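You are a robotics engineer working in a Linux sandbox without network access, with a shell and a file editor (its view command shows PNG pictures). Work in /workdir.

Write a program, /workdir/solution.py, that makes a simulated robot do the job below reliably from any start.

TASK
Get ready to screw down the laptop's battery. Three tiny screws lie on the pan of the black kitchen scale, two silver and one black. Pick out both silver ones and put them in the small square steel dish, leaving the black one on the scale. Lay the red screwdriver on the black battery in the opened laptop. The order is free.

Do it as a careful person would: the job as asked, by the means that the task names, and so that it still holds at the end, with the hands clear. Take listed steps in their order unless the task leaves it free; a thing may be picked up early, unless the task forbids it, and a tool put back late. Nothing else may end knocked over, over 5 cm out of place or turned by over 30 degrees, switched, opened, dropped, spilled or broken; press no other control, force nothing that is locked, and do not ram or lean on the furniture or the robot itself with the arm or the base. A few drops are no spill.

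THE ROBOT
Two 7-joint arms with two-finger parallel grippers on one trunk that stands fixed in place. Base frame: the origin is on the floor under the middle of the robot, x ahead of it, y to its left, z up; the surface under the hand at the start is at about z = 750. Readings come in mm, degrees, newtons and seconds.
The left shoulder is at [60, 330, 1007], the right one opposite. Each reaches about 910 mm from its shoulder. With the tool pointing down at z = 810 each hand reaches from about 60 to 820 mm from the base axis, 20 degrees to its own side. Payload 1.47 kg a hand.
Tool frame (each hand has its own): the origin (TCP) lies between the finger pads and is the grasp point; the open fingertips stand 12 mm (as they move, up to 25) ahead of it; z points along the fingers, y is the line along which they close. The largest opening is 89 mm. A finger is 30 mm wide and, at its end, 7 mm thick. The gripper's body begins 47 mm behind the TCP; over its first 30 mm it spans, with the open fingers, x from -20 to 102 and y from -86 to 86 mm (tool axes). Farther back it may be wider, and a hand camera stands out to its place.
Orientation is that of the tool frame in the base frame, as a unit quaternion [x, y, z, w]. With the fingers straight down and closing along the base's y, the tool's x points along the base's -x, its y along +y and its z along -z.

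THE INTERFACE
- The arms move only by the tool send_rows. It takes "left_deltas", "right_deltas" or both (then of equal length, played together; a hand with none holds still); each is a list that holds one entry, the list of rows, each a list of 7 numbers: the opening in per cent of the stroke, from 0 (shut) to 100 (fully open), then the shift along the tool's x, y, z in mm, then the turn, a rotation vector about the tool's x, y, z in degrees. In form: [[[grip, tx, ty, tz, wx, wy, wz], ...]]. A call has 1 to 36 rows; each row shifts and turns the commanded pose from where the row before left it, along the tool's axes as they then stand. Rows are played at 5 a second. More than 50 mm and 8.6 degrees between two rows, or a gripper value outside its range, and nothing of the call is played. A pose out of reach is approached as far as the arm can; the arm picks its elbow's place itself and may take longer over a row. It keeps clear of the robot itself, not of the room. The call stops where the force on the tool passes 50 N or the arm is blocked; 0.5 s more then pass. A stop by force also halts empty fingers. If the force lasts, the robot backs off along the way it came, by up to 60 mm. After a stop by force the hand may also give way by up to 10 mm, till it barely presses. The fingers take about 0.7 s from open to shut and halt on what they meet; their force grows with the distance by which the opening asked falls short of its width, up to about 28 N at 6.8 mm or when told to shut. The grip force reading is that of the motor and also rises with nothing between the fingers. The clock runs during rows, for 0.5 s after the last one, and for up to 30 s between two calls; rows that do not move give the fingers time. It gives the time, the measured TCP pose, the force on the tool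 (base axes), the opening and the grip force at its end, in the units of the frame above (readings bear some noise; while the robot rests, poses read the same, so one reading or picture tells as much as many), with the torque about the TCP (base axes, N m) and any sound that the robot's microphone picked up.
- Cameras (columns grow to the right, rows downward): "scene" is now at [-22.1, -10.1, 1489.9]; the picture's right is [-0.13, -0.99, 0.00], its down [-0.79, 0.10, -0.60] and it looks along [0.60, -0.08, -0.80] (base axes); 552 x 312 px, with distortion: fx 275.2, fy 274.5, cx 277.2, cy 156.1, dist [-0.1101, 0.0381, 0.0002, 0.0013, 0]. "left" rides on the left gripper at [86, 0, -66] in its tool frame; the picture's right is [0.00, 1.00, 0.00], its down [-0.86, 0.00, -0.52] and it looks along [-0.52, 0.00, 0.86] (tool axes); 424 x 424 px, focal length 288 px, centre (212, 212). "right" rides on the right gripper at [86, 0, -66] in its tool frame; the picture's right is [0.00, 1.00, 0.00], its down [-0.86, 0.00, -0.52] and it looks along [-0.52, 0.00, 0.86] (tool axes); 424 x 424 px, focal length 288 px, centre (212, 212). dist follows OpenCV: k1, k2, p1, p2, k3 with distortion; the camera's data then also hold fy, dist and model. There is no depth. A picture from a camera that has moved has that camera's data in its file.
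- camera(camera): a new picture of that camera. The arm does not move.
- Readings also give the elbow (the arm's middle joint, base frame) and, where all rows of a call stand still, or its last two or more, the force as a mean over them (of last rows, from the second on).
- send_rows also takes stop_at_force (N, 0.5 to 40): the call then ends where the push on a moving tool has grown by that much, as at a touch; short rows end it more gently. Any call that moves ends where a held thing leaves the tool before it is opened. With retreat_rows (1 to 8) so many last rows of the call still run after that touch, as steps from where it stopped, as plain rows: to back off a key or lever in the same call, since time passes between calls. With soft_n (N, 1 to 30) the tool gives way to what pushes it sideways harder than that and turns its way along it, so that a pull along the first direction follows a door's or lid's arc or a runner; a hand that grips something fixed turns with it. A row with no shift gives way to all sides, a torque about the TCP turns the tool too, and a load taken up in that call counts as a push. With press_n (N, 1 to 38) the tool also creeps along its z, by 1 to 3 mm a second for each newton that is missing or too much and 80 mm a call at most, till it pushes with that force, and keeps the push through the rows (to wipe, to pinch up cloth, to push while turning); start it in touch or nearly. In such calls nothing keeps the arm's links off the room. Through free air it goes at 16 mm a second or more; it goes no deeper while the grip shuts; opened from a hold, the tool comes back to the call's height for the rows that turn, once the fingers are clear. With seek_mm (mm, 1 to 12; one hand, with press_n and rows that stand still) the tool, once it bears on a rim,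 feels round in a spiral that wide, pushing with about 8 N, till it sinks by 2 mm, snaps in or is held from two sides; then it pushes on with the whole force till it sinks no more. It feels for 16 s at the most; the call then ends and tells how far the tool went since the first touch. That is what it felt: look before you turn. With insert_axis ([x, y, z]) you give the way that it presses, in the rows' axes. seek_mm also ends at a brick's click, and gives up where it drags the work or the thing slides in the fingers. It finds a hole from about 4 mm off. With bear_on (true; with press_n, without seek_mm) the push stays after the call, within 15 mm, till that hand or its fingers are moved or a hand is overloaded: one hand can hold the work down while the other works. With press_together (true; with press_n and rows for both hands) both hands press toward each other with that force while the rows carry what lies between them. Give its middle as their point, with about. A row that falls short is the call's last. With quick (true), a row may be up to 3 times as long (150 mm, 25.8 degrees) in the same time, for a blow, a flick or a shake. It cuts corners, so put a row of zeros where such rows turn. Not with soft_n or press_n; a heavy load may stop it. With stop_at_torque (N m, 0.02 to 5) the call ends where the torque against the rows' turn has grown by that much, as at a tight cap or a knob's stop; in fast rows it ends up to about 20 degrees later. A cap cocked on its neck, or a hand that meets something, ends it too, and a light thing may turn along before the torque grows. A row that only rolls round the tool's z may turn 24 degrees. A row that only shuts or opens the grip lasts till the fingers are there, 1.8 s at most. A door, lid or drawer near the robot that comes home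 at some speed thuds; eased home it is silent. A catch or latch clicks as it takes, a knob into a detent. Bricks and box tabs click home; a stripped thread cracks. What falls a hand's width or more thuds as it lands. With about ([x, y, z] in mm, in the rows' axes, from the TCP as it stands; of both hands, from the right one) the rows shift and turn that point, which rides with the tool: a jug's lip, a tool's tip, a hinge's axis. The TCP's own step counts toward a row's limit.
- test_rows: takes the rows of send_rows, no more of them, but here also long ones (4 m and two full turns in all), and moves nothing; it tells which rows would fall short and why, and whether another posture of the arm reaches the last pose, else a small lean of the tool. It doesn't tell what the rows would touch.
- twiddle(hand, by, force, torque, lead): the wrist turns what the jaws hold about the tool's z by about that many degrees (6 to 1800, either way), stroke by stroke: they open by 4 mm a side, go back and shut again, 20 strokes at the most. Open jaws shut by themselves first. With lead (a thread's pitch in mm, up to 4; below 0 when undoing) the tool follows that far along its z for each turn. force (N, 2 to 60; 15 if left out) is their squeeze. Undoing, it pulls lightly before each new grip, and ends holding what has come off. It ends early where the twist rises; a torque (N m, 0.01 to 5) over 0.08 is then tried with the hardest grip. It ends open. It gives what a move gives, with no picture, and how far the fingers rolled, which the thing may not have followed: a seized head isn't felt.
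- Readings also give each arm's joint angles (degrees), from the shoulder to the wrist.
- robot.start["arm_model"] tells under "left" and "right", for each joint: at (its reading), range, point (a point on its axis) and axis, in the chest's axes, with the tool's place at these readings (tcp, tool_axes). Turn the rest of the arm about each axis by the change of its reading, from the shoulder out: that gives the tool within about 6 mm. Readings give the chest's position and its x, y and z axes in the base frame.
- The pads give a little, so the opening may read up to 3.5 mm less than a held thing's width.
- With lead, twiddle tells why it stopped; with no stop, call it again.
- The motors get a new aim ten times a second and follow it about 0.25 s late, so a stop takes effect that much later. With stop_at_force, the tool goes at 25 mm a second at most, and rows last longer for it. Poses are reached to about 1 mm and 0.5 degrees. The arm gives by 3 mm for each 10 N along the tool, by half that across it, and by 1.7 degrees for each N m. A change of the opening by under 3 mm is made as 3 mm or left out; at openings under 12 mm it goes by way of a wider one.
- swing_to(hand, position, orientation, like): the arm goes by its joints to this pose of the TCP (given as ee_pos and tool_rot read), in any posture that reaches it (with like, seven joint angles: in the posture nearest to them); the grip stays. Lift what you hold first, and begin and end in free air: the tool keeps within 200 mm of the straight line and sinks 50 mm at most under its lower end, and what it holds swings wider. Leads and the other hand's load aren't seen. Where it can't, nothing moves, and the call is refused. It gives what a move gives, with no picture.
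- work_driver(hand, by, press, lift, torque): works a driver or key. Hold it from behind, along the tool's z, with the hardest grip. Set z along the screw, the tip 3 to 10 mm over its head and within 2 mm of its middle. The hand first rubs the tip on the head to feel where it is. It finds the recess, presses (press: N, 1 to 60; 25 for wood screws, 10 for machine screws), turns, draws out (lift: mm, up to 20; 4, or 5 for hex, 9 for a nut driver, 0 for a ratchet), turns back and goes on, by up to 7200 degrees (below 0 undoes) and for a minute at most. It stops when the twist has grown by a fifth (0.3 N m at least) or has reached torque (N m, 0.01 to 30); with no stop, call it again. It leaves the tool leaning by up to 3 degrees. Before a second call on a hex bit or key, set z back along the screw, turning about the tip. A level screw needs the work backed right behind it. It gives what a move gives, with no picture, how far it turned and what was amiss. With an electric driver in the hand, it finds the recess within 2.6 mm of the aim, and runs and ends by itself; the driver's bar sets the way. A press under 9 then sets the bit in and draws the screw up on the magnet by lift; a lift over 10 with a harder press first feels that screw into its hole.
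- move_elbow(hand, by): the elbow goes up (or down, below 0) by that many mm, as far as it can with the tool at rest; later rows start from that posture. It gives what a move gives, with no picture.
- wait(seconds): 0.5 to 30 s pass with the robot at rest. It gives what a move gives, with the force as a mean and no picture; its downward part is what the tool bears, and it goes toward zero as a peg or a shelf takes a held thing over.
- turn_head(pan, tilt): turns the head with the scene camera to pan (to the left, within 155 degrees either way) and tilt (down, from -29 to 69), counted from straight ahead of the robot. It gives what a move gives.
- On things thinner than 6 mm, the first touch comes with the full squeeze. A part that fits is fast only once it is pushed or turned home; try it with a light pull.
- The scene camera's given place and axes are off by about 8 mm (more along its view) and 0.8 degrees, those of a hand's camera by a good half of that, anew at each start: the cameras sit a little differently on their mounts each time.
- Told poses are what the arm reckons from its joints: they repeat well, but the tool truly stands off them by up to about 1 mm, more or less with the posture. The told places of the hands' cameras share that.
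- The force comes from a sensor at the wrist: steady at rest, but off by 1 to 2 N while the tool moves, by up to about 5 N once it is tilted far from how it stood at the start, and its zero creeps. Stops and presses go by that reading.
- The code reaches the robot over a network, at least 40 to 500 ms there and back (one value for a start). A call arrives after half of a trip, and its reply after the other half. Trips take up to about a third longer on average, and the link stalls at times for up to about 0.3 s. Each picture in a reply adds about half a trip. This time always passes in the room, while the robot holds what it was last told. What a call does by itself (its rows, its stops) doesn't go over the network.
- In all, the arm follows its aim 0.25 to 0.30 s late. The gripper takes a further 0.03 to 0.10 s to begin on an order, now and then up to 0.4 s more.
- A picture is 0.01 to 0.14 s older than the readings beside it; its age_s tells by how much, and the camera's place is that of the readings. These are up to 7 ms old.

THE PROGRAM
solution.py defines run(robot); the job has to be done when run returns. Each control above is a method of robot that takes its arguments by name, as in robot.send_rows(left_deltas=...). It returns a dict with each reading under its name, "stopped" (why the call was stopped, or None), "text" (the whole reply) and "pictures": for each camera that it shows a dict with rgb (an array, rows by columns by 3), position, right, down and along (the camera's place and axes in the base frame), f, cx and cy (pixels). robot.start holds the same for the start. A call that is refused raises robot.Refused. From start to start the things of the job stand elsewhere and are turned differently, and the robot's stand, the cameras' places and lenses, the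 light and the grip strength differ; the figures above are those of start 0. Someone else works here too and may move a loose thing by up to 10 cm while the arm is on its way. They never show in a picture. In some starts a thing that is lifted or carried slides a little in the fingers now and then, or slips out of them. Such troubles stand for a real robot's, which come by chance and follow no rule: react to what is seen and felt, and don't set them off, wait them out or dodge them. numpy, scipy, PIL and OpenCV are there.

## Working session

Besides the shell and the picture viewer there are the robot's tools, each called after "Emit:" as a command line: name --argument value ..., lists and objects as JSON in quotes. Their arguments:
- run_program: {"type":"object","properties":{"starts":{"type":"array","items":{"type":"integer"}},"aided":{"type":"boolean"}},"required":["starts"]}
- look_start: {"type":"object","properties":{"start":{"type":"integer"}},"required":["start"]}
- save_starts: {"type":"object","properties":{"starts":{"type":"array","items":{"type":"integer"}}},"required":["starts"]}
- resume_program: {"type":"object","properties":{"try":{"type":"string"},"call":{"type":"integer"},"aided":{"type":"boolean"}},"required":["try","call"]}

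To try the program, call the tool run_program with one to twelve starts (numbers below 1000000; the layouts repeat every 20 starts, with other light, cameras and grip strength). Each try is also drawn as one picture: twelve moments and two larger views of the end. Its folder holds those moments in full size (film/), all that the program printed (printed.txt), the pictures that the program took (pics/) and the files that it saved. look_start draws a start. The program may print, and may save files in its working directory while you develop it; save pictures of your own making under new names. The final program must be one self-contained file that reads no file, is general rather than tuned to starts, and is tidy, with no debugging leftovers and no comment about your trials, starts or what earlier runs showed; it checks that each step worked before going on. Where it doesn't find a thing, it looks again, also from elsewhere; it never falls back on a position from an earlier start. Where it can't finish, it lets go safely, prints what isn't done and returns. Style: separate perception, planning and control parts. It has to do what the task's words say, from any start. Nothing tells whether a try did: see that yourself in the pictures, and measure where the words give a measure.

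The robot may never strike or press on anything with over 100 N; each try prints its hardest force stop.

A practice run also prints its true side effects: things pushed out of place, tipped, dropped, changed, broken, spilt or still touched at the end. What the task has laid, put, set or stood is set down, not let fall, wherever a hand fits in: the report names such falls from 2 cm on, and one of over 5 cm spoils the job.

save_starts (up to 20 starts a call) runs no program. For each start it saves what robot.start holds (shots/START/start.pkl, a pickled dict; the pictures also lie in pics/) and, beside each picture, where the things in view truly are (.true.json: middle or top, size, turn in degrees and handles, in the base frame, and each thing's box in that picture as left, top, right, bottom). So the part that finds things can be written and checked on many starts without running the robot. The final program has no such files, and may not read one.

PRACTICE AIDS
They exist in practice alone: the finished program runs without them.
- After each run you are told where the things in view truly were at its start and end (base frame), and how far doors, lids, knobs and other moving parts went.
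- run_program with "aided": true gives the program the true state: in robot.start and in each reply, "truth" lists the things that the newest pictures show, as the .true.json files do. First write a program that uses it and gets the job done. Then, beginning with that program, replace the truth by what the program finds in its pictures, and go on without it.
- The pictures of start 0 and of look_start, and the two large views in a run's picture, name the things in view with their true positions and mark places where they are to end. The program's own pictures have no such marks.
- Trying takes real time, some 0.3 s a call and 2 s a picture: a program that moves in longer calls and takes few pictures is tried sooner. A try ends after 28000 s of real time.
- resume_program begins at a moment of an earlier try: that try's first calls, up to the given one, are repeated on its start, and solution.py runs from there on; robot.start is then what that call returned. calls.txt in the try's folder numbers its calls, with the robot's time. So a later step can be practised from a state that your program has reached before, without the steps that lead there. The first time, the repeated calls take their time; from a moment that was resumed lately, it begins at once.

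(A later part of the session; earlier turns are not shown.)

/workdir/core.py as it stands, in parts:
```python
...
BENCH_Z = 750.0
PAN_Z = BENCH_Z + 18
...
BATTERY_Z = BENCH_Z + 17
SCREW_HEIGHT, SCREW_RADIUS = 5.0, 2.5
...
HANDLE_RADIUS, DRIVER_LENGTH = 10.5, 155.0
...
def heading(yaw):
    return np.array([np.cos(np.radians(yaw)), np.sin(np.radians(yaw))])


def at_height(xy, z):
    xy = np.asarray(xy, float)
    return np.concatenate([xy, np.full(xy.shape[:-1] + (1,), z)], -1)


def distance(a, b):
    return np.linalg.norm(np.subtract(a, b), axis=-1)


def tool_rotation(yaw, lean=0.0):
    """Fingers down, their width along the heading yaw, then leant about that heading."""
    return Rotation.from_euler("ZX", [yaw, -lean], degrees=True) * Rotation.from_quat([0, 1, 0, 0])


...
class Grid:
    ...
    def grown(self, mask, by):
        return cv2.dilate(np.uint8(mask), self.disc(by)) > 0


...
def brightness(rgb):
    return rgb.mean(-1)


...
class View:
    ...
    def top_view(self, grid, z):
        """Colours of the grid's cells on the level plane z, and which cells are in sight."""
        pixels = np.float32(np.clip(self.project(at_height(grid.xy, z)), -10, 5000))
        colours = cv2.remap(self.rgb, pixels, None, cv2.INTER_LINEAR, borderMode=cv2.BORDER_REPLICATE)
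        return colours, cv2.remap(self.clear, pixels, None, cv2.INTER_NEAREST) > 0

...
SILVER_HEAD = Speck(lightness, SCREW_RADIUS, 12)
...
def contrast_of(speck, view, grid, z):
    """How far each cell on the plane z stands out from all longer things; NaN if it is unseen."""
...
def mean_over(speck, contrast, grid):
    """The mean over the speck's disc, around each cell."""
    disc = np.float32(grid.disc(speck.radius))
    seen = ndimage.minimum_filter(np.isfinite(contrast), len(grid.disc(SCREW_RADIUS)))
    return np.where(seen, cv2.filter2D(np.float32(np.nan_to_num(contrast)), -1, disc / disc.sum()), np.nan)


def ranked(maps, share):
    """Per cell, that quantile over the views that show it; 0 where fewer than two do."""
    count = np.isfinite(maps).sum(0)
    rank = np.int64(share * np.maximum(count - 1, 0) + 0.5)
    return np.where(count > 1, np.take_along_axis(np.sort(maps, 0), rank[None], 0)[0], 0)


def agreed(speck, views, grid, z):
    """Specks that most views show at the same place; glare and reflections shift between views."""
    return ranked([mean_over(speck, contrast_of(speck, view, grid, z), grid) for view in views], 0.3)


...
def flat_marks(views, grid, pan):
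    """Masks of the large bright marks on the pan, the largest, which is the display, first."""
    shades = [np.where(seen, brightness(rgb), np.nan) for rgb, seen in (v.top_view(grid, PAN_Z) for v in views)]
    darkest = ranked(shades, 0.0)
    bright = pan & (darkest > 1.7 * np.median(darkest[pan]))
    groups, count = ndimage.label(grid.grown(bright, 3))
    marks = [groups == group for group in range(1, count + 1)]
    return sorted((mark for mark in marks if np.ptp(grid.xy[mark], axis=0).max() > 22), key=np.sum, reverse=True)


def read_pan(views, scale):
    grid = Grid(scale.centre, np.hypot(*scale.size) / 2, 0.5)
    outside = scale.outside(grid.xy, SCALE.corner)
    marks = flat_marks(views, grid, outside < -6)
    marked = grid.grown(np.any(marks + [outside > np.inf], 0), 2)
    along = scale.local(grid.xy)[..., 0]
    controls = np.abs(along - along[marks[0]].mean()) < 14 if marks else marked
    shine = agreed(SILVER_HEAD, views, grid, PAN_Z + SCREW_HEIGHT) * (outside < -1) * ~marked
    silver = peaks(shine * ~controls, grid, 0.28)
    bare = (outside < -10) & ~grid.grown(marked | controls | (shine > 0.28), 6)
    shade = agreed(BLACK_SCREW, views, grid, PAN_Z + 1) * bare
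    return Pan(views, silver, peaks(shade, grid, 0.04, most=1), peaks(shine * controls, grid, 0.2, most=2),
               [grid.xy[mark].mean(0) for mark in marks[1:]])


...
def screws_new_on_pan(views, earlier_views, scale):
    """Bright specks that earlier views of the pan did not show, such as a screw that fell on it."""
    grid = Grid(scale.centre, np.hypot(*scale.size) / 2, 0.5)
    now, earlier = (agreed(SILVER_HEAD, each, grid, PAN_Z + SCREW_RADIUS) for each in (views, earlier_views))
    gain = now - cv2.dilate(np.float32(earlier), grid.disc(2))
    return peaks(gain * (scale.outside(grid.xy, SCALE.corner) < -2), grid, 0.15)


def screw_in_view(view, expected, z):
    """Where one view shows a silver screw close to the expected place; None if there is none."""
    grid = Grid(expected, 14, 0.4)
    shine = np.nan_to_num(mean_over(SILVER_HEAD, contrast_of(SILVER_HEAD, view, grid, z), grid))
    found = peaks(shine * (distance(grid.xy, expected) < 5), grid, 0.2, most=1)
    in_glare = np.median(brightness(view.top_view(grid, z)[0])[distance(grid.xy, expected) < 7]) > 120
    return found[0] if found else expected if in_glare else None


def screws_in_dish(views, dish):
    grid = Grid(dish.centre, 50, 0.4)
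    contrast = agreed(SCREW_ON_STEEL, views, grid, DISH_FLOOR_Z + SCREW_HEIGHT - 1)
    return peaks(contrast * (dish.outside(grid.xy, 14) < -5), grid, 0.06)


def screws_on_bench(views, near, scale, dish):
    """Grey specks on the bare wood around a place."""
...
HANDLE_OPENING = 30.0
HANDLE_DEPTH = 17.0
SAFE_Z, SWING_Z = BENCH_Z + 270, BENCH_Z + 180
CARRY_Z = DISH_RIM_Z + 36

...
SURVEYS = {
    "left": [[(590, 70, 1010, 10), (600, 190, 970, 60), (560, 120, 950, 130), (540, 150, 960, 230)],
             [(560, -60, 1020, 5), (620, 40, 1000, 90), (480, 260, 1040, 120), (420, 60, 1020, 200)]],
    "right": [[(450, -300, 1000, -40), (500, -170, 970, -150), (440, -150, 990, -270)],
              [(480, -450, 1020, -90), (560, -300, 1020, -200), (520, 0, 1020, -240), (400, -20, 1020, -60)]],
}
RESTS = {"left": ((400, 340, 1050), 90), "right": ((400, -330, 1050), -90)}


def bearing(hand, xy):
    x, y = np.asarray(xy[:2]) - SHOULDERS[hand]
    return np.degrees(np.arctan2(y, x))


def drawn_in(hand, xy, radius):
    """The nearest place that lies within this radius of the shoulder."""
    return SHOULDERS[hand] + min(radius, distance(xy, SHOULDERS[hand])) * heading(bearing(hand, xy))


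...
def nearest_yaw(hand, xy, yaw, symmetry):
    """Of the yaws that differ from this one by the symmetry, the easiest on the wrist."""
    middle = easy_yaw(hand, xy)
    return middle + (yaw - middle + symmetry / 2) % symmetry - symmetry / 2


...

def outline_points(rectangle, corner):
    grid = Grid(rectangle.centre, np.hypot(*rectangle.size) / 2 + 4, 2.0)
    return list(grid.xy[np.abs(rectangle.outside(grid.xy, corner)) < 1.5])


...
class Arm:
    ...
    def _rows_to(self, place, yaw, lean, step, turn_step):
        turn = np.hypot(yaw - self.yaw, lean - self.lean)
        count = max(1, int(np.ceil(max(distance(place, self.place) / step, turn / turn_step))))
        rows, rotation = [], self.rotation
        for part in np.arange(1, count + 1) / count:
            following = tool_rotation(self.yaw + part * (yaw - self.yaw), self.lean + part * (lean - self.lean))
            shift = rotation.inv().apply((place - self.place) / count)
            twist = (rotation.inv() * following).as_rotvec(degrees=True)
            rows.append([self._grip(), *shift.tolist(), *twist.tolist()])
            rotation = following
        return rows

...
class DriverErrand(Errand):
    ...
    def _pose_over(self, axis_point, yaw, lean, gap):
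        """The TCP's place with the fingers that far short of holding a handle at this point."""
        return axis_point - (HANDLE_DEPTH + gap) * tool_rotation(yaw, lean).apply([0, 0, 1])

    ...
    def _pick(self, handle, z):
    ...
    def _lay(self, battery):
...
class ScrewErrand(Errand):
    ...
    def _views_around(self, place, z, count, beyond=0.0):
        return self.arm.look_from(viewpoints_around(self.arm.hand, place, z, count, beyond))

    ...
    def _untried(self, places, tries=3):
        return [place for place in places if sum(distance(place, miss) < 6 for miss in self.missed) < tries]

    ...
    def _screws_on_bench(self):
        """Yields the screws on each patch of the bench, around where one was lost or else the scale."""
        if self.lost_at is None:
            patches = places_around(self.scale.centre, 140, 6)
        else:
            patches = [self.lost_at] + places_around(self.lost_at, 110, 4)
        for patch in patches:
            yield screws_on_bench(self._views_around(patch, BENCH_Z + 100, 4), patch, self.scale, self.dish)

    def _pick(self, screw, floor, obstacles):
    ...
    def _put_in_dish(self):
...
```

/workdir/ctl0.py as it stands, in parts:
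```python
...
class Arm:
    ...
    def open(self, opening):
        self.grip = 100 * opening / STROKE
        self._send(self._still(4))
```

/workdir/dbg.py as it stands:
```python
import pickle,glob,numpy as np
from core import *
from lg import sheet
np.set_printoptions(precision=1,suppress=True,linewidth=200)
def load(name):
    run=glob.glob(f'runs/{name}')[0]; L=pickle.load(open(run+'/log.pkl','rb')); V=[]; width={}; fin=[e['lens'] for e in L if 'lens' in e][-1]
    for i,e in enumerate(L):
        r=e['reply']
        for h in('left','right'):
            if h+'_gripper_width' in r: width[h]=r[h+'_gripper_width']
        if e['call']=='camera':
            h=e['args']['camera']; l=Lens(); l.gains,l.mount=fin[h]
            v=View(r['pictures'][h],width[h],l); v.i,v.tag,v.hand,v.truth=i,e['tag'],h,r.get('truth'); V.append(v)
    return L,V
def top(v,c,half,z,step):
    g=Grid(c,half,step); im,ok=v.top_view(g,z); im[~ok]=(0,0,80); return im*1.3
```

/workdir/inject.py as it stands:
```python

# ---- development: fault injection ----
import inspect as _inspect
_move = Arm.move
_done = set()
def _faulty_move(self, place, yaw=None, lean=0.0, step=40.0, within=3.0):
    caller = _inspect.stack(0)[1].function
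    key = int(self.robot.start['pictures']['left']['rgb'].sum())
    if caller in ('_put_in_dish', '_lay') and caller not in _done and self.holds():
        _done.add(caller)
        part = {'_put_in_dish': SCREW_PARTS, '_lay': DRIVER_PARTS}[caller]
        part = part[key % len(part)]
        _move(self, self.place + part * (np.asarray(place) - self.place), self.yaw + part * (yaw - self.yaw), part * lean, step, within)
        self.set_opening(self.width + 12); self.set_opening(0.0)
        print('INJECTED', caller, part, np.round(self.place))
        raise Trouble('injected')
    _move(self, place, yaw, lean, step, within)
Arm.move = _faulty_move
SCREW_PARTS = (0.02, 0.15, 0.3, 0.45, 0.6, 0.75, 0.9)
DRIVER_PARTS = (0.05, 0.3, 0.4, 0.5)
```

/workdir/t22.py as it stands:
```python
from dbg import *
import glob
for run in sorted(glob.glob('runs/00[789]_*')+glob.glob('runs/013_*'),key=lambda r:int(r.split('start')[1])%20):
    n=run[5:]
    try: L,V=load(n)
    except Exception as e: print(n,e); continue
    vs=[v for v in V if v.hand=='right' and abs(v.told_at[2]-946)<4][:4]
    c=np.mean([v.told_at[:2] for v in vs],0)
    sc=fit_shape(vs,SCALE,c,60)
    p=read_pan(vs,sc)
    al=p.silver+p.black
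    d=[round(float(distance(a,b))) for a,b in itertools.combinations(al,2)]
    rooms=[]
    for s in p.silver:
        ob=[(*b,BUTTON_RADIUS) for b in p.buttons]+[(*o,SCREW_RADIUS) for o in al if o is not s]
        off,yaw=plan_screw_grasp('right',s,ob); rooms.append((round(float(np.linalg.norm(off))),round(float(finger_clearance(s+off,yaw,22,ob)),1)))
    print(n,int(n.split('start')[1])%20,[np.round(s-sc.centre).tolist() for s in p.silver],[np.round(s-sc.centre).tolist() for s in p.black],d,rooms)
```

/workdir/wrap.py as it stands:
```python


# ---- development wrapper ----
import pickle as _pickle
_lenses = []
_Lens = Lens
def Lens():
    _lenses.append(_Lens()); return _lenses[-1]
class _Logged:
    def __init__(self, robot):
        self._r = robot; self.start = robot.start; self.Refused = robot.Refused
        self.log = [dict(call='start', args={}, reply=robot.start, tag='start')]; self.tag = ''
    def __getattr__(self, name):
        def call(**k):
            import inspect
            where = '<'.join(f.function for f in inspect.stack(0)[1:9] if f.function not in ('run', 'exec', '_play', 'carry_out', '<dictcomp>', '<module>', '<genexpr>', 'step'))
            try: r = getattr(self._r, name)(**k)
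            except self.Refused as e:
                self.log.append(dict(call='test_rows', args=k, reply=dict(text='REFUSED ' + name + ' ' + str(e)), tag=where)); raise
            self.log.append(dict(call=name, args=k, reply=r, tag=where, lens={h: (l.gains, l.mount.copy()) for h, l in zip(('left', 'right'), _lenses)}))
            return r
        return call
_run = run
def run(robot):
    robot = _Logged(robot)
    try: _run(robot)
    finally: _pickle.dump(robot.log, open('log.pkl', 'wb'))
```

```bash
cd /workdir && python - <<'EOF'
s=open('core.py').read()
def rep(a,b):
    global s
    assert s.count(a)==1,(s.count(a),a)
    s=s.replace(a,b)
rep('''            yield screws_on_bench(self._views_around(patch, BENCH_Z + 100, 4), patch, self.scale, self.dish)
''','''            views = self._views_around(drawn_in(self.arm.hand, patch, 700), BENCH_Z + 100, 4)
            yield screws_on_bench(views, patch, self.scale, self.dish)
''')
open('core.py','w').write(s)
EOF
awk 'length>108 {print FILENAME": "FNR": "length}' core.py; python -m pyflakes core.py 2>&1 | head; python - <<'EOF'
import re,ast
s=open('/workdir/core.py').read()
t=ast.parse(s)
names=set()
for n in ast.walk(t):
    if isinstance(n,(ast.FunctionDef,ast.ClassDef)): names.add(n.name)
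for n in t.body:
    if isinstance(n,ast.Assign):
        for x in ast.walk(n.targets[0]):
            if isinstance(x,ast.Name): names.add(x.id)
print([n for n in names if len(re.findall(r'\b'+n+r'\b',s))<2])
EOF
sed -n 770,1110p core.py
```

```text
core.py: 447: 112
core.py: 452: 113
core.py: 499: 109
core.py: 546: 110
core.py: 751: 112
core.py: 1020: 109
python3.13: No module named pyflakes
[]


# ======================================================================================
# The job
# ======================================================================================

class Errand:
    """One hand's part of the job. Its step looks, acts if need be and tells if all is done."""
    aim = ""
    attempts = 0
    release_opening = STROKE

    def __init__(self, arm):
        self.arm = arm
        self.calibrated = False

    def step(self):
        raise NotImplementedError

    def carry_out(self):
        """Repeats the step till the errand is done; returns None, or why it is not done."""
        problem = self._repeat_step()
        self._safely(self.let_go)
        self.park()
        return problem

    def park(self):
        self._safely(self._clear_bench)
        self.arm.swing(*RESTS[self.arm.hand])

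    def views_from_above(self, viewpoints):
        self._clear_bench()
        self.arm.swing(viewpoints[0][:3], viewpoints[0][3])
        return self.arm.look_from(viewpoints)

    def surveys(self):
        """Yields fresh views of the bench, more each time, once the camera is calibrated."""
        views = []
        for viewpoints in SURVEYS[self.arm.hand]:
            views += self.views_from_above(viewpoints)
            self.calibrated = self.calibrated or calibrate(views)
            if self.calibrated:
                yield views

    def search(self, *shapes):
        for views in self.surveys():
            found = [find_shape(views, shape, *SEARCH_AREAS[self.arm.hand]) for shape in shapes]
            if all(found):
                return found
        raise Trouble("cannot find the " + " and the ".join(shape.name for shape in shapes))

    def require_hold(self):
        if not self.arm.holds():
            raise Trouble("nothing is in the fingers")

    def let_go(self):
        """Sets down whatever is in the fingers, right under them."""
        if self.arm.holds():
            self.arm.feel_down(BENCH_Z + 20, 3.0)
            self.arm.set_opening(self.release_opening)

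    def _repeat_step(self):
        troubles = []
        for _ in range(self.attempts):
            try:
                if self.step():
                    return None
                troubles.clear()
            except (Trouble, self.arm.robot.Refused) as trouble:
                print(f"Trouble in trying to {self.aim}: {trouble}")
                self._safely(self._back_off)
                troubles.append(str(trouble))
                if troubles.count(str(trouble)) == 4:
                    return str(trouble)
        return "it did not work out in the attempts allowed"

    def _back_off(self):
        if self.arm.place[2] < CARRY_Z + 20:
            self.arm.advance(self.arm.place[2] - CARRY_Z - 20)
        if not self.arm.holds():
            self.arm.set_opening(STROKE)

    def _clear_bench(self):
        """Draws the hand up and in towards its shoulder, where it has room to swing."""
        arm = self.arm
        self._back_off()
        if arm.place[2] < SAFE_Z - 30:
            arm.move(at_height(drawn_in(arm.hand, arm.place[:2], 480), SAFE_Z), within=10.0)

    def _safely(self, action):
        try:
            action()
        except (Trouble, self.arm.robot.Refused) as trouble:
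            print(f"The {self.arm.hand} hand was held up: {trouble}")


class DriverErrand(Errand):
    aim = "lay the red screwdriver on the battery"
    attempts = 8
    release_opening = HANDLE_OPENING

    def __init__(self, arm):
        super().__init__(arm)
        self.battery = None

    def step(self):
        handle = self._find_handle(self._look_at_battery())
        if lies_on_battery(handle, self.battery):
            return True
        try:
            self._pick(handle, handle_height(handle, self.battery))
            self._lay(self.battery)
        finally:
            self.let_go()
        return False

    def _look_at_battery(self):
        for _ in range(2):
            place = (self.battery or self.search(BATTERY)[0]).centre
            views = self.views_from_above(viewpoints_before(self.arm.hand, place, BENCH_Z + 240))
            self.battery = find_shape(views, BATTERY, place, 130)
            if self.battery:
                return views
        raise Trouble("the battery is not where it was")

    def _find_handle(self, first_views):
        for views in itertools.chain([first_views], self.surveys()):
            handle = find_handle(views, self.battery.centre, 300, BATTERY_Z)
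            handle = handle and find_handle(views, handle.centre, 30, handle_height(handle, self.battery))
            if handle:
                return handle
        raise Trouble("cannot find the screwdriver")

    def _pose_over(self, axis_point, yaw, lean, gap):
        """The TCP's place with the fingers that far short of holding a handle at this point."""
        return axis_point - (HANDLE_DEPTH + gap) * tool_rotation(yaw, lean).apply([0, 0, 1])

    def _least_lean(self, axis_point, yaw, gaps):
        """The hand leans about the handle's axis where it cannot reach so far upright."""
        farther = axis_point + at_height(8 * heading(bearing(self.arm.hand, axis_point)), 0)
        for lean in (0, 10, -10, 20, -20, 28, -28):
            if all(self.arm.reaches(self._pose_over(farther, yaw, lean, gap), yaw, lean) for gap in gaps):
                return lean
        raise Trouble("the place is out of reach")

    def _pick(self, handle, z):
        arm = self.arm
        yaw = nearest_yaw(arm.hand, handle.centre, handle.yaw, 180)
        lean = self._least_lean(at_height(handle.centre, z), yaw, (0, 80))
        arm.move(self._pose_over(at_height(handle.centre, z), yaw, lean, 80), yaw, lean)
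        seen = find_handle([arm.look()], handle.centre, 30, z)
        if not seen or distance(seen.centre, handle.centre) > 20:
            raise Trouble("the screwdriver is not where it was")
        yaw = nearest_yaw(arm.hand, seen.centre, seen.yaw, 180)
        grip_point = at_height(seen.centre, z)
        arm.set_opening(HANDLE_OPENING)
        arm.move(self._pose_over(grip_point, yaw, lean, 34), yaw, lean, step=20.0, within=1.0)
        if not handle_is_under(arm.look(), seen, z):
            raise Trouble("the screwdriver is not under the fingers")
        grip_z = self._pose_over(grip_point, yaw, lean, 0)[2]
        arm.feel_down(grip_z - 0.5, 3.0)
        arm.set_opening(0.0)
        if abs(arm.width - 2 * HANDLE_RADIUS) > 5:
            arm.set_opening(HANDLE_OPENING)
            raise Trouble("the fingers did not close on the handle")
        arm.rise_to(BATTERY_Z + HANDLE_RADIUS + HANDLE_DEPTH + 18)
        self.require_hold()

    def _lay(self, battery):
        arm = self.arm
        yaw = nearest_yaw(arm.hand, battery.centre, battery.yaw, 180)
        across = heading(yaw + 90)
        nearer = battery.centre - 8 * across * np.sign(across @ heading(bearing(arm.hand, battery.centre)))
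        point = at_height(nearer, BATTERY_Z + HANDLE_RADIUS)
        lean = self._least_lean(point, yaw, (-5, 50))
        arm.move(self._pose_over(point, yaw, lean, 18), yaw, lean, step=20.0)
        self.require_hold()
        if not battery_is_under(arm.look(), battery):
            raise Trouble("the battery is not where it was")
        if not arm.feel_down(self._pose_over(point, yaw, lean, -8)[2], 3.0):
            raise Trouble("the screwdriver did not touch the battery")
        arm.set_opening(HANDLE_OPENING)
        arm.advance(-50.0)


class ScrewErrand(Errand):
    aim = "put both silver screws in the dish"
    attempts = 16
    release_opening = SCREW_RELEASE

    def __init__(self, arm):
        super().__init__(arm)
        self.scale = self.dish = self.first_pan = None
        self.in_dish = []
        self.missed = []
        self.lifted = 0
        self.lost_at = None

    def step(self):
        if self.scale is None:
            self.scale, self.dish = self.search(SCALE, DISH)
        if not self.arm.holds():
            self._look_in_dish()
            pan = self._look_at_pan()
            if min(self.lifted, len(self.in_dish)) >= 2 and not self._untried(pan.silver):
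                if not pan.black:
                    print("The black screw could not be made out on the scale.")
                return True
            self._pick(*self._choose_screw(pan))
        try:
            self._put_in_dish()
        except Trouble:
            if not self.arm.holds():
                self.lost_at = self.arm.place[:2]
            raise
        return False

    def _views_around(self, place, z, count, beyond=0.0):
        return self.arm.look_from(viewpoints_around(self.arm.hand, place, z, count, beyond))

    def _views_of(self, shape, place, z, count, beyond=0.0):
        """The shape and views from all round it, centred anew if it is not at that place."""
        for _ in range(3):
            views = self._views_around(place, z, count, beyond)
            found = find_shape(views, shape, place, 130)
            if found and distance(found.centre, place) < 12:
                return found, views
            place = (found or self.search(shape)[0]).centre
        raise Trouble(f"the {shape.name} is not where it was")

    def _look_in_dish(self):
        self.arm.set_opening(STROKE)
        self.dish, views = self._views_of(DISH, self.dish.centre, DISH_RIM_Z + 55, 3, beyond=45)
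        self.in_dish = screws_in_dish(views, self.dish)

    def _look_at_pan(self):
        before = self.scale.centre
        self.scale, views = self._views_of(SCALE, before, PAN_Z + 112, 4)
        pan = read_pan(views, self.scale)
        if self.first_pan is None or distance(self.scale.centre, before) > 4:
            self.first_pan = pan
        return pan

    def _untried(self, places, tries=3):
        return [place for place in places if sum(distance(place, miss) < 6 for miss in self.missed) < tries]

    def _choose_screw(self, pan):
        """A silver screw's place, the height it lies on, and the obstacles for the fingers."""
        for screws in self._screws_on_pan(pan):
            for screw in self._untried(screws):
                others = [other for other in screws if other is not screw] + pan.black + self.first_pan.black
                buttons = [(*button, BUTTON_RADIUS) for button in self.first_pan.buttons]
                return screw, PAN_Z, buttons + [(*other, SCREW_RADIUS) for other in others]
        for screws in self._screws_on_bench():
            for screw in self._untried(screws):
                walls = outline_points(self.scale, SCALE.corner) + outline_points(self.dish, DISH.corner)
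                return screw, BENCH_Z, [(*point, 2.0) for point in walls]
        raise Trouble("cannot find a silver screw")

    def _screws_on_pan(self, pan):
        """Yields the silver screws in plain sight, then those that take a closer look."""
        yield pan.silver
        if self.missed or self.lost_at is not None:
            yield screws_new_on_pan(pan.views, self.first_pan.views, self.scale)
        for lettering in pan.lettering:
            yield heads_over_lettering(self._views_around(lettering, PAN_Z + 50, 5), lettering, self.scale)
        views = list(pan.views)
        for side in (-50, 50):
            views += self._views_around(self.scale.centre + side * heading(self.scale.yaw), PAN_Z + 95, 3)
        yield read_pan(views, self.scale).silver

    def _screws_on_bench(self):
        """Yields the screws on each patch of the bench, around where one was lost or else the scale."""
        if self.lost_at is None:
            patches = places_around(self.scale.centre, 140, 6)
        else:
            patches = [self.lost_at] + places_around(self.lost_at, 110, 4)
        for patch in patches:
            views = self._views_around(drawn_in(self.arm.hand, patch, 700), BENCH_Z + 100, 4)
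            yield screws_on_bench(views, patch, self.scale, self.dish)

    def _pick(self, screw, floor, obstacles):
        arm = self.arm
        may_have_toppled = bool(self.missed) or self.lost_at is not None
        self.missed.append(screw)
        offset, yaw = plan_screw_grasp(arm.hand, screw, obstacles)
        if finger_clearance(screw + offset, yaw, SCREW_OPENING, obstacles) < 0:
            raise Trouble("there is no room for the fingers beside the screw")
        above, touch_z = at_height(screw + offset, CARRY_Z + 10), floor + tip_length(SCREW_OPENING)
        arm.untwist(above, yaw)
        arm.move(above, yaw, within=2.0)
        arm.set_opening(SCREW_OPENING)
        arm.move(at_height(screw + offset, touch_z + 13), yaw, step=5.0, within=1.5, stop_at_force=4.0)
        seen = screw_in_view(arm.look(), screw, floor + SCREW_HEIGHT)
        if seen is None:
            raise Trouble("the screw is not under the fingers")
        if distance(seen, screw) > 2:
            arm.move(at_height(seen + offset, touch_z + 13), yaw, within=1.0, stop_at_force=4.0)
        if not arm.feel_down(touch_z - 6, 2.0) or arm.place[2] > touch_z + 4.5:
            raise Trouble("the fingers did not come down beside the screw")
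        if may_have_toppled:
            arm.shut_pressing(8.0)
        else:
            arm.set_opening(0.0)
        self.require_hold()
        self.missed.pop()
        self.lifted += 1

    def _put_in_dish(self):
        arm = self.arm
        arm.rise_to(CARRY_Z)
        self.require_hold()
        for _ in range(3):
            spot, yaw = plan_screw_release(arm.hand, self.dish, self.in_dish)
            arm.move(at_height(self.dish.centre + 35 * heading(yaw), CARRY_Z), yaw, step=25.0)
            self.require_hold()
            seen = find_shape([arm.look()], DISH, self.dish.centre, 60)
            if seen and distance(seen.centre, self.dish.centre) < 4:
                break
            self.dish = seen or self._views_of(DISH, self.dish.centre, DISH_RIM_Z + 90, 3)[0]
        else:
            raise Trouble("the dish is not where it was")
        arm.move(at_height(spot, CARRY_Z), yaw, step=15.0, within=1.5)
        under = fit_shape([arm.look()], DISH, self.dish.centre, 20)
        if under.score < 0.4 or distance(under.centre, self.dish.centre) > 10:
            raise Trouble("the dish is not under the fingers")
        touch_z = DISH_FLOOR_Z + tip_length(0)
        touched = arm.feel_down(touch_z - 6, 2.0)
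        self.require_hold()
        if not touched or arm.place[2] > touch_z + 10:
            raise Trouble("the fingers did not come down on the dish's floor")
        arm.set_opening(SCREW_RELEASE)
        arm.advance(-55.0, step=15.0)


def run(robot):
    driver, screws = DriverErrand(Arm(robot, "left")), ScrewErrand(Arm(robot, "right"))
    screws.park()
    # The screwdriver comes up a second time to see that it has stayed on the battery.
    problems = {errand.aim: errand.carry_out() for errand in (driver, screws, driver)}
    for aim, problem in problems.items():
```

```bash
cd /workdir && cp core.py core_v3.py && python - <<'EOF'
s=open('core.py').read()
def rep(a,b,n=1):
    global s
    assert s.count(a)==n,(s.count(a),a)
    s=s.replace(a,b)

# perception
rep('''    shades = [np.where(seen, brightness(rgb), np.nan) for rgb, seen in (v.top_view(grid, PAN_Z) for v in views)]
    darkest = ranked(shades, 0.0)
''','''    tops = [view.top_view(grid, PAN_Z) for view in views]
    darkest = ranked([np.where(seen, brightness(rgb), np.nan) for rgb, seen in tops], 0.0)
''')
rep('''    return sorted((mark for mark in marks if np.ptp(grid.xy[mark], axis=0).max() > 22), key=np.sum, reverse=True)
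''','''    large = [mark for mark in marks if np.ptp(grid.xy[mark], axis=0).max() > 22]
    return sorted(large, key=np.sum, reverse=True)
''')
rep('''def read_pan(views, scale):
''','''def read_pan(views, scale):
    """Sorts what the views show on the pan; bright spots in the display's row are buttons."""
''')
rep('''    marked = grid.grown(np.any(marks + [outside > np.inf], 0), 2)
''','''    marked = grid.grown(sum(marks, np.zeros_like(outside)), 2)
''')
rep('''    shine = np.nan_to_num(mean_over(SILVER_HEAD, contrast_of(SILVER_HEAD, view, grid, z), grid))
''','''    shine = np.nan_to_num(mean_over(SILVER_HEAD, contrast_of(SILVER_HEAD, view, grid, z), grid))
''')
rep('''    now, earlier = (agreed(SILVER_HEAD, each, grid, PAN_Z + SCREW_RADIUS) for each in (views, earlier_views))
''','''    now = agreed(SILVER_HEAD, views, grid, PAN_Z + SCREW_RADIUS)
    earlier = agreed(SILVER_HEAD, earlier_views, grid, PAN_Z + SCREW_RADIUS)
''')
rep('''    """Where one view shows a silver screw close to the expected place; None if there is none."""''',
    '''    """Where one view shows a silver screw near the expected place; None if it is plainly not there."""''')
rep('''def screws_in_dish(views, dish):
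''','''def screws_in_dish(views, dish):
    """Specks on the dish's floor, against which a screw shows by its dark recess and edges."""
''')

# planning
rep('''HANDLE_DEPTH = 17.0
''','''HANDLE_DEPTH = 17.0
LEANS = (0, 10, -10, 20, -20, 28, -28)
''')
rep('''    "left": [[(590, 70, 1010, 10), (600, 190, 970, 60), (560, 120, 950, 130), (540, 150, 960, 230)],
             [(560, -60, 1020, 5), (620, 40, 1000, 90), (480, 260, 1040, 120), (420, 60, 1020, 200)]],
    "right": [[(450, -300, 1000, -40), (500, -170, 970, -150), (440, -150, 990, -270)],
              [(480, -450, 1020, -90), (560, -300, 1020, -200), (520, 0, 1020, -240), (400, -20, 1020, -60)]],
''','''    "left": [
        [(590, 70, 1010, 10), (600, 190, 970, 60), (560, 120, 950, 130), (540, 150, 960, 230)],
        [(560, -60, 1020, 5), (620, 40, 1000, 90), (480, 260, 1040, 120), (420, 60, 1020, 200)],
    ],
    "right": [
        [(450, -300, 1000, -40), (500, -170, 970, -150), (440, -150, 990, -270)],
        [(480, -450, 1020, -90), (560, -300, 1020, -200), (520, 0, 1020, -240), (400, -20, 1020, -60)],
    ],
''')
rep('''def outline_points(rectangle, corner):
''','''def over_handle(axis_point, yaw, lean, gap):
    """The TCP's place with the fingers that far short of holding a handle at this point."""
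    return axis_point - (HANDLE_DEPTH + gap) * tool_rotation(yaw, lean).apply([0, 0, 1])


def plan_driver_release(hand, battery):
    """Where and at which yaw to lay the handle: along the battery, just this side of its middle."""
    yaw = nearest_yaw(hand, battery.centre, battery.yaw, 180)
    away = heading(yaw + 90) * np.sign(heading(yaw + 90) @ heading(bearing(hand, battery.centre)))
    return at_height(battery.centre - 8 * away, BATTERY_Z + HANDLE_RADIUS), yaw


def outline_points(rectangle, corner):
''')

# control
rep('''            following = tool_rotation(self.yaw + part * (yaw - self.yaw), self.lean + part * (lean - self.lean))
''','''            following = tool_rotation(self.yaw + part * (yaw - self.yaw),
                                      self.lean + part * (lean - self.lean))
''')

# the job
rep('''    def _pose_over(self, axis_point, yaw, lean, gap):
        """The TCP's place with the fingers that far short of holding a handle at this point."""
        return axis_point - (HANDLE_DEPTH + gap) * tool_rotation(yaw, lean).apply([0, 0, 1])

''','')
s=s.replace('self._pose_over(','over_handle(')
rep('for lean in (0, 10, -10, 20, -20, 28, -28):','for lean in LEANS:')
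rep('''    def _pick(self, handle, z):
''','''    def _pick(self, handle, z):
        """Grips the handle across its middle, looking twice on the way down, and lifts it a little."""
''')
rep('''    def _lay(self, battery):
        arm = self.arm
        yaw = nearest_yaw(arm.hand, battery.centre, battery.yaw, 180)
        across = heading(yaw + 90)
        nearer = battery.centre - 8 * across * np.sign(across @ heading(bearing(arm.hand, battery.centre)))
        point = at_height(nearer, BATTERY_Z + HANDLE_RADIUS)
''','''    def _lay(self, battery):
        """Carries the screwdriver low over the battery and lets go once it touches."""
        arm = self.arm
        point, yaw = plan_driver_release(arm.hand, battery)
''')
rep('''        self.missed = []
        self.lifted = 0
        self.lost_at = None
''','''        self.lifted = 0
        self.missed = []      # places at which a pick has failed
        self.lost_at = None   # where the hand was when it last found itself without its screw
''')
rep('''                others = [other for other in screws if other is not screw] + pan.black + self.first_pan.black
''','''                others = pan.black + self.first_pan.black + [each for each in screws if each is not screw]
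''')
rep('''    def _pick(self, screw, floor, obstacles):
''','''    def _pick(self, screw, floor, obstacles):
        """Feels down to the surface with the fingers on either side of the screw and pinches it."""
''')
rep('''    def _put_in_dish(self):
''','''    def _put_in_dish(self):
        """Carries the screw just over the rim, sees that the dish is there and sets it on the floor."""
''')
rep('''    def _untried(self, places, tries=3):
        return [place for place in places if sum(distance(place, miss) < 6 for miss in self.missed) < tries]
''','''    def _worth_trying(self, places):
        """The places at which fewer than three picks have failed."""
        return [place for place in places if sum(distance(place, miss) < 6 for miss in self.missed) < 3]
''')
s=s.replace('self._untried(','self._worth_trying(')
open('core.py','w').write(s)
EOF
awk 'length>108 {print FILENAME": "FNR": "length}' core.py; python -c "import core"; python t22.py | head -8; sed -n 1,16p core.py; grep -n "#" core.py | grep -v "^[0-9]*:# ==="
```

```text
008_start40 0 [[46.0, -34.0], [87.0, -28.0]] [[-19.0, -2.0]] [41, 72, 109] [(0, 20.3), (0, 20.8)]
008_start41 1 [] [[-22.0, 0.0]] [] []
009_start61 1 [[89.0, 27.0]] [[-20.0, 0.0]] [112] [(0, 89.8)]
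009_start62 2 [[-54.0, -2.0], [45.0, 56.0]] [[-22.0, 2.0]] [115, 32, 87] [(0, 9.4), (0, 69.1)]
008_start42 2 [[45.0, 56.0], [-52.0, -2.0]] [[-20.0, -2.0]] [113, 87, 32] [(0, 69.1), (0, 8.2)]
008_start43 3 [[92.0, -54.0], [74.0, 51.0]] [[-20.0, -0.0]] [107, 125, 107] [(0, 80.8), (0, 80.1)]
009_start63 3 [[74.0, 52.0], [92.0, -54.0]] [[-21.0, 0.0]] [108, 108, 126] [(0, 81.6), (0, 82.3)]
009_start64 4 [[52.0, 38.0], [-14.0, -48.0]] [[-24.0, 0.0]] [109, 85, 50] [(0, 64.2), (0, 23.6)]
"""Lays the red screwdriver on the laptop's battery and moves the two silver screws to the dish.

The left hand does the screwdriver, the right hand the screws. Each hand first calibrates its
camera on the grain of the bench and then finds things in top views computed from its pictures.
Lengths are in mm and angles in degrees, in the robot's base frame.
"""
import itertools
from dataclasses import dataclass
from typing import Callable

import cv2
import numpy as np
from scipy import ndimage
from scipy.optimize import least_squares
from scipy.spatial.transform import Rotation

18:# Measures of the robot and of the things
103:# Perception: cameras
273:# Perception: the scale, the dish, the battery and the screwdriver
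381:# Perception: screws
533:# Planning
543:# The part of the bench that a hand searches, as its middle and how far it extends from there.
546:# Viewpoints as (x, y, z, yaw): the first group of a hand is its usual survey, the others widen it.
661:# Control
795:# The job
982:        self.missed = []      # places at which a pick has failed
983:        self.lost_at = None   # where the hand was when it last found itself without its screw
1128:    # The screwdriver comes up a second time to see that it has stayed on the battery.
```

```bash
cd /workdir && sed -i 's/step=40.0, within=3.0):/step=40.0, within=3.0, **options):/; s/^    _move(self, place, yaw, lean, step, within)$/    _move(self, place, yaw, lean, step, within, **options)/' inject.py && sed -i "s/SCREW_PARTS = .*/SCREW_PARTS = (0.02, 0.15, 0.3, 0.45, 0.6, 0.75, 0.7)/" inject.py && cat core.py wrap.py inject.py > solution.py && python -c "import solution"
```

```text
(no output)
```

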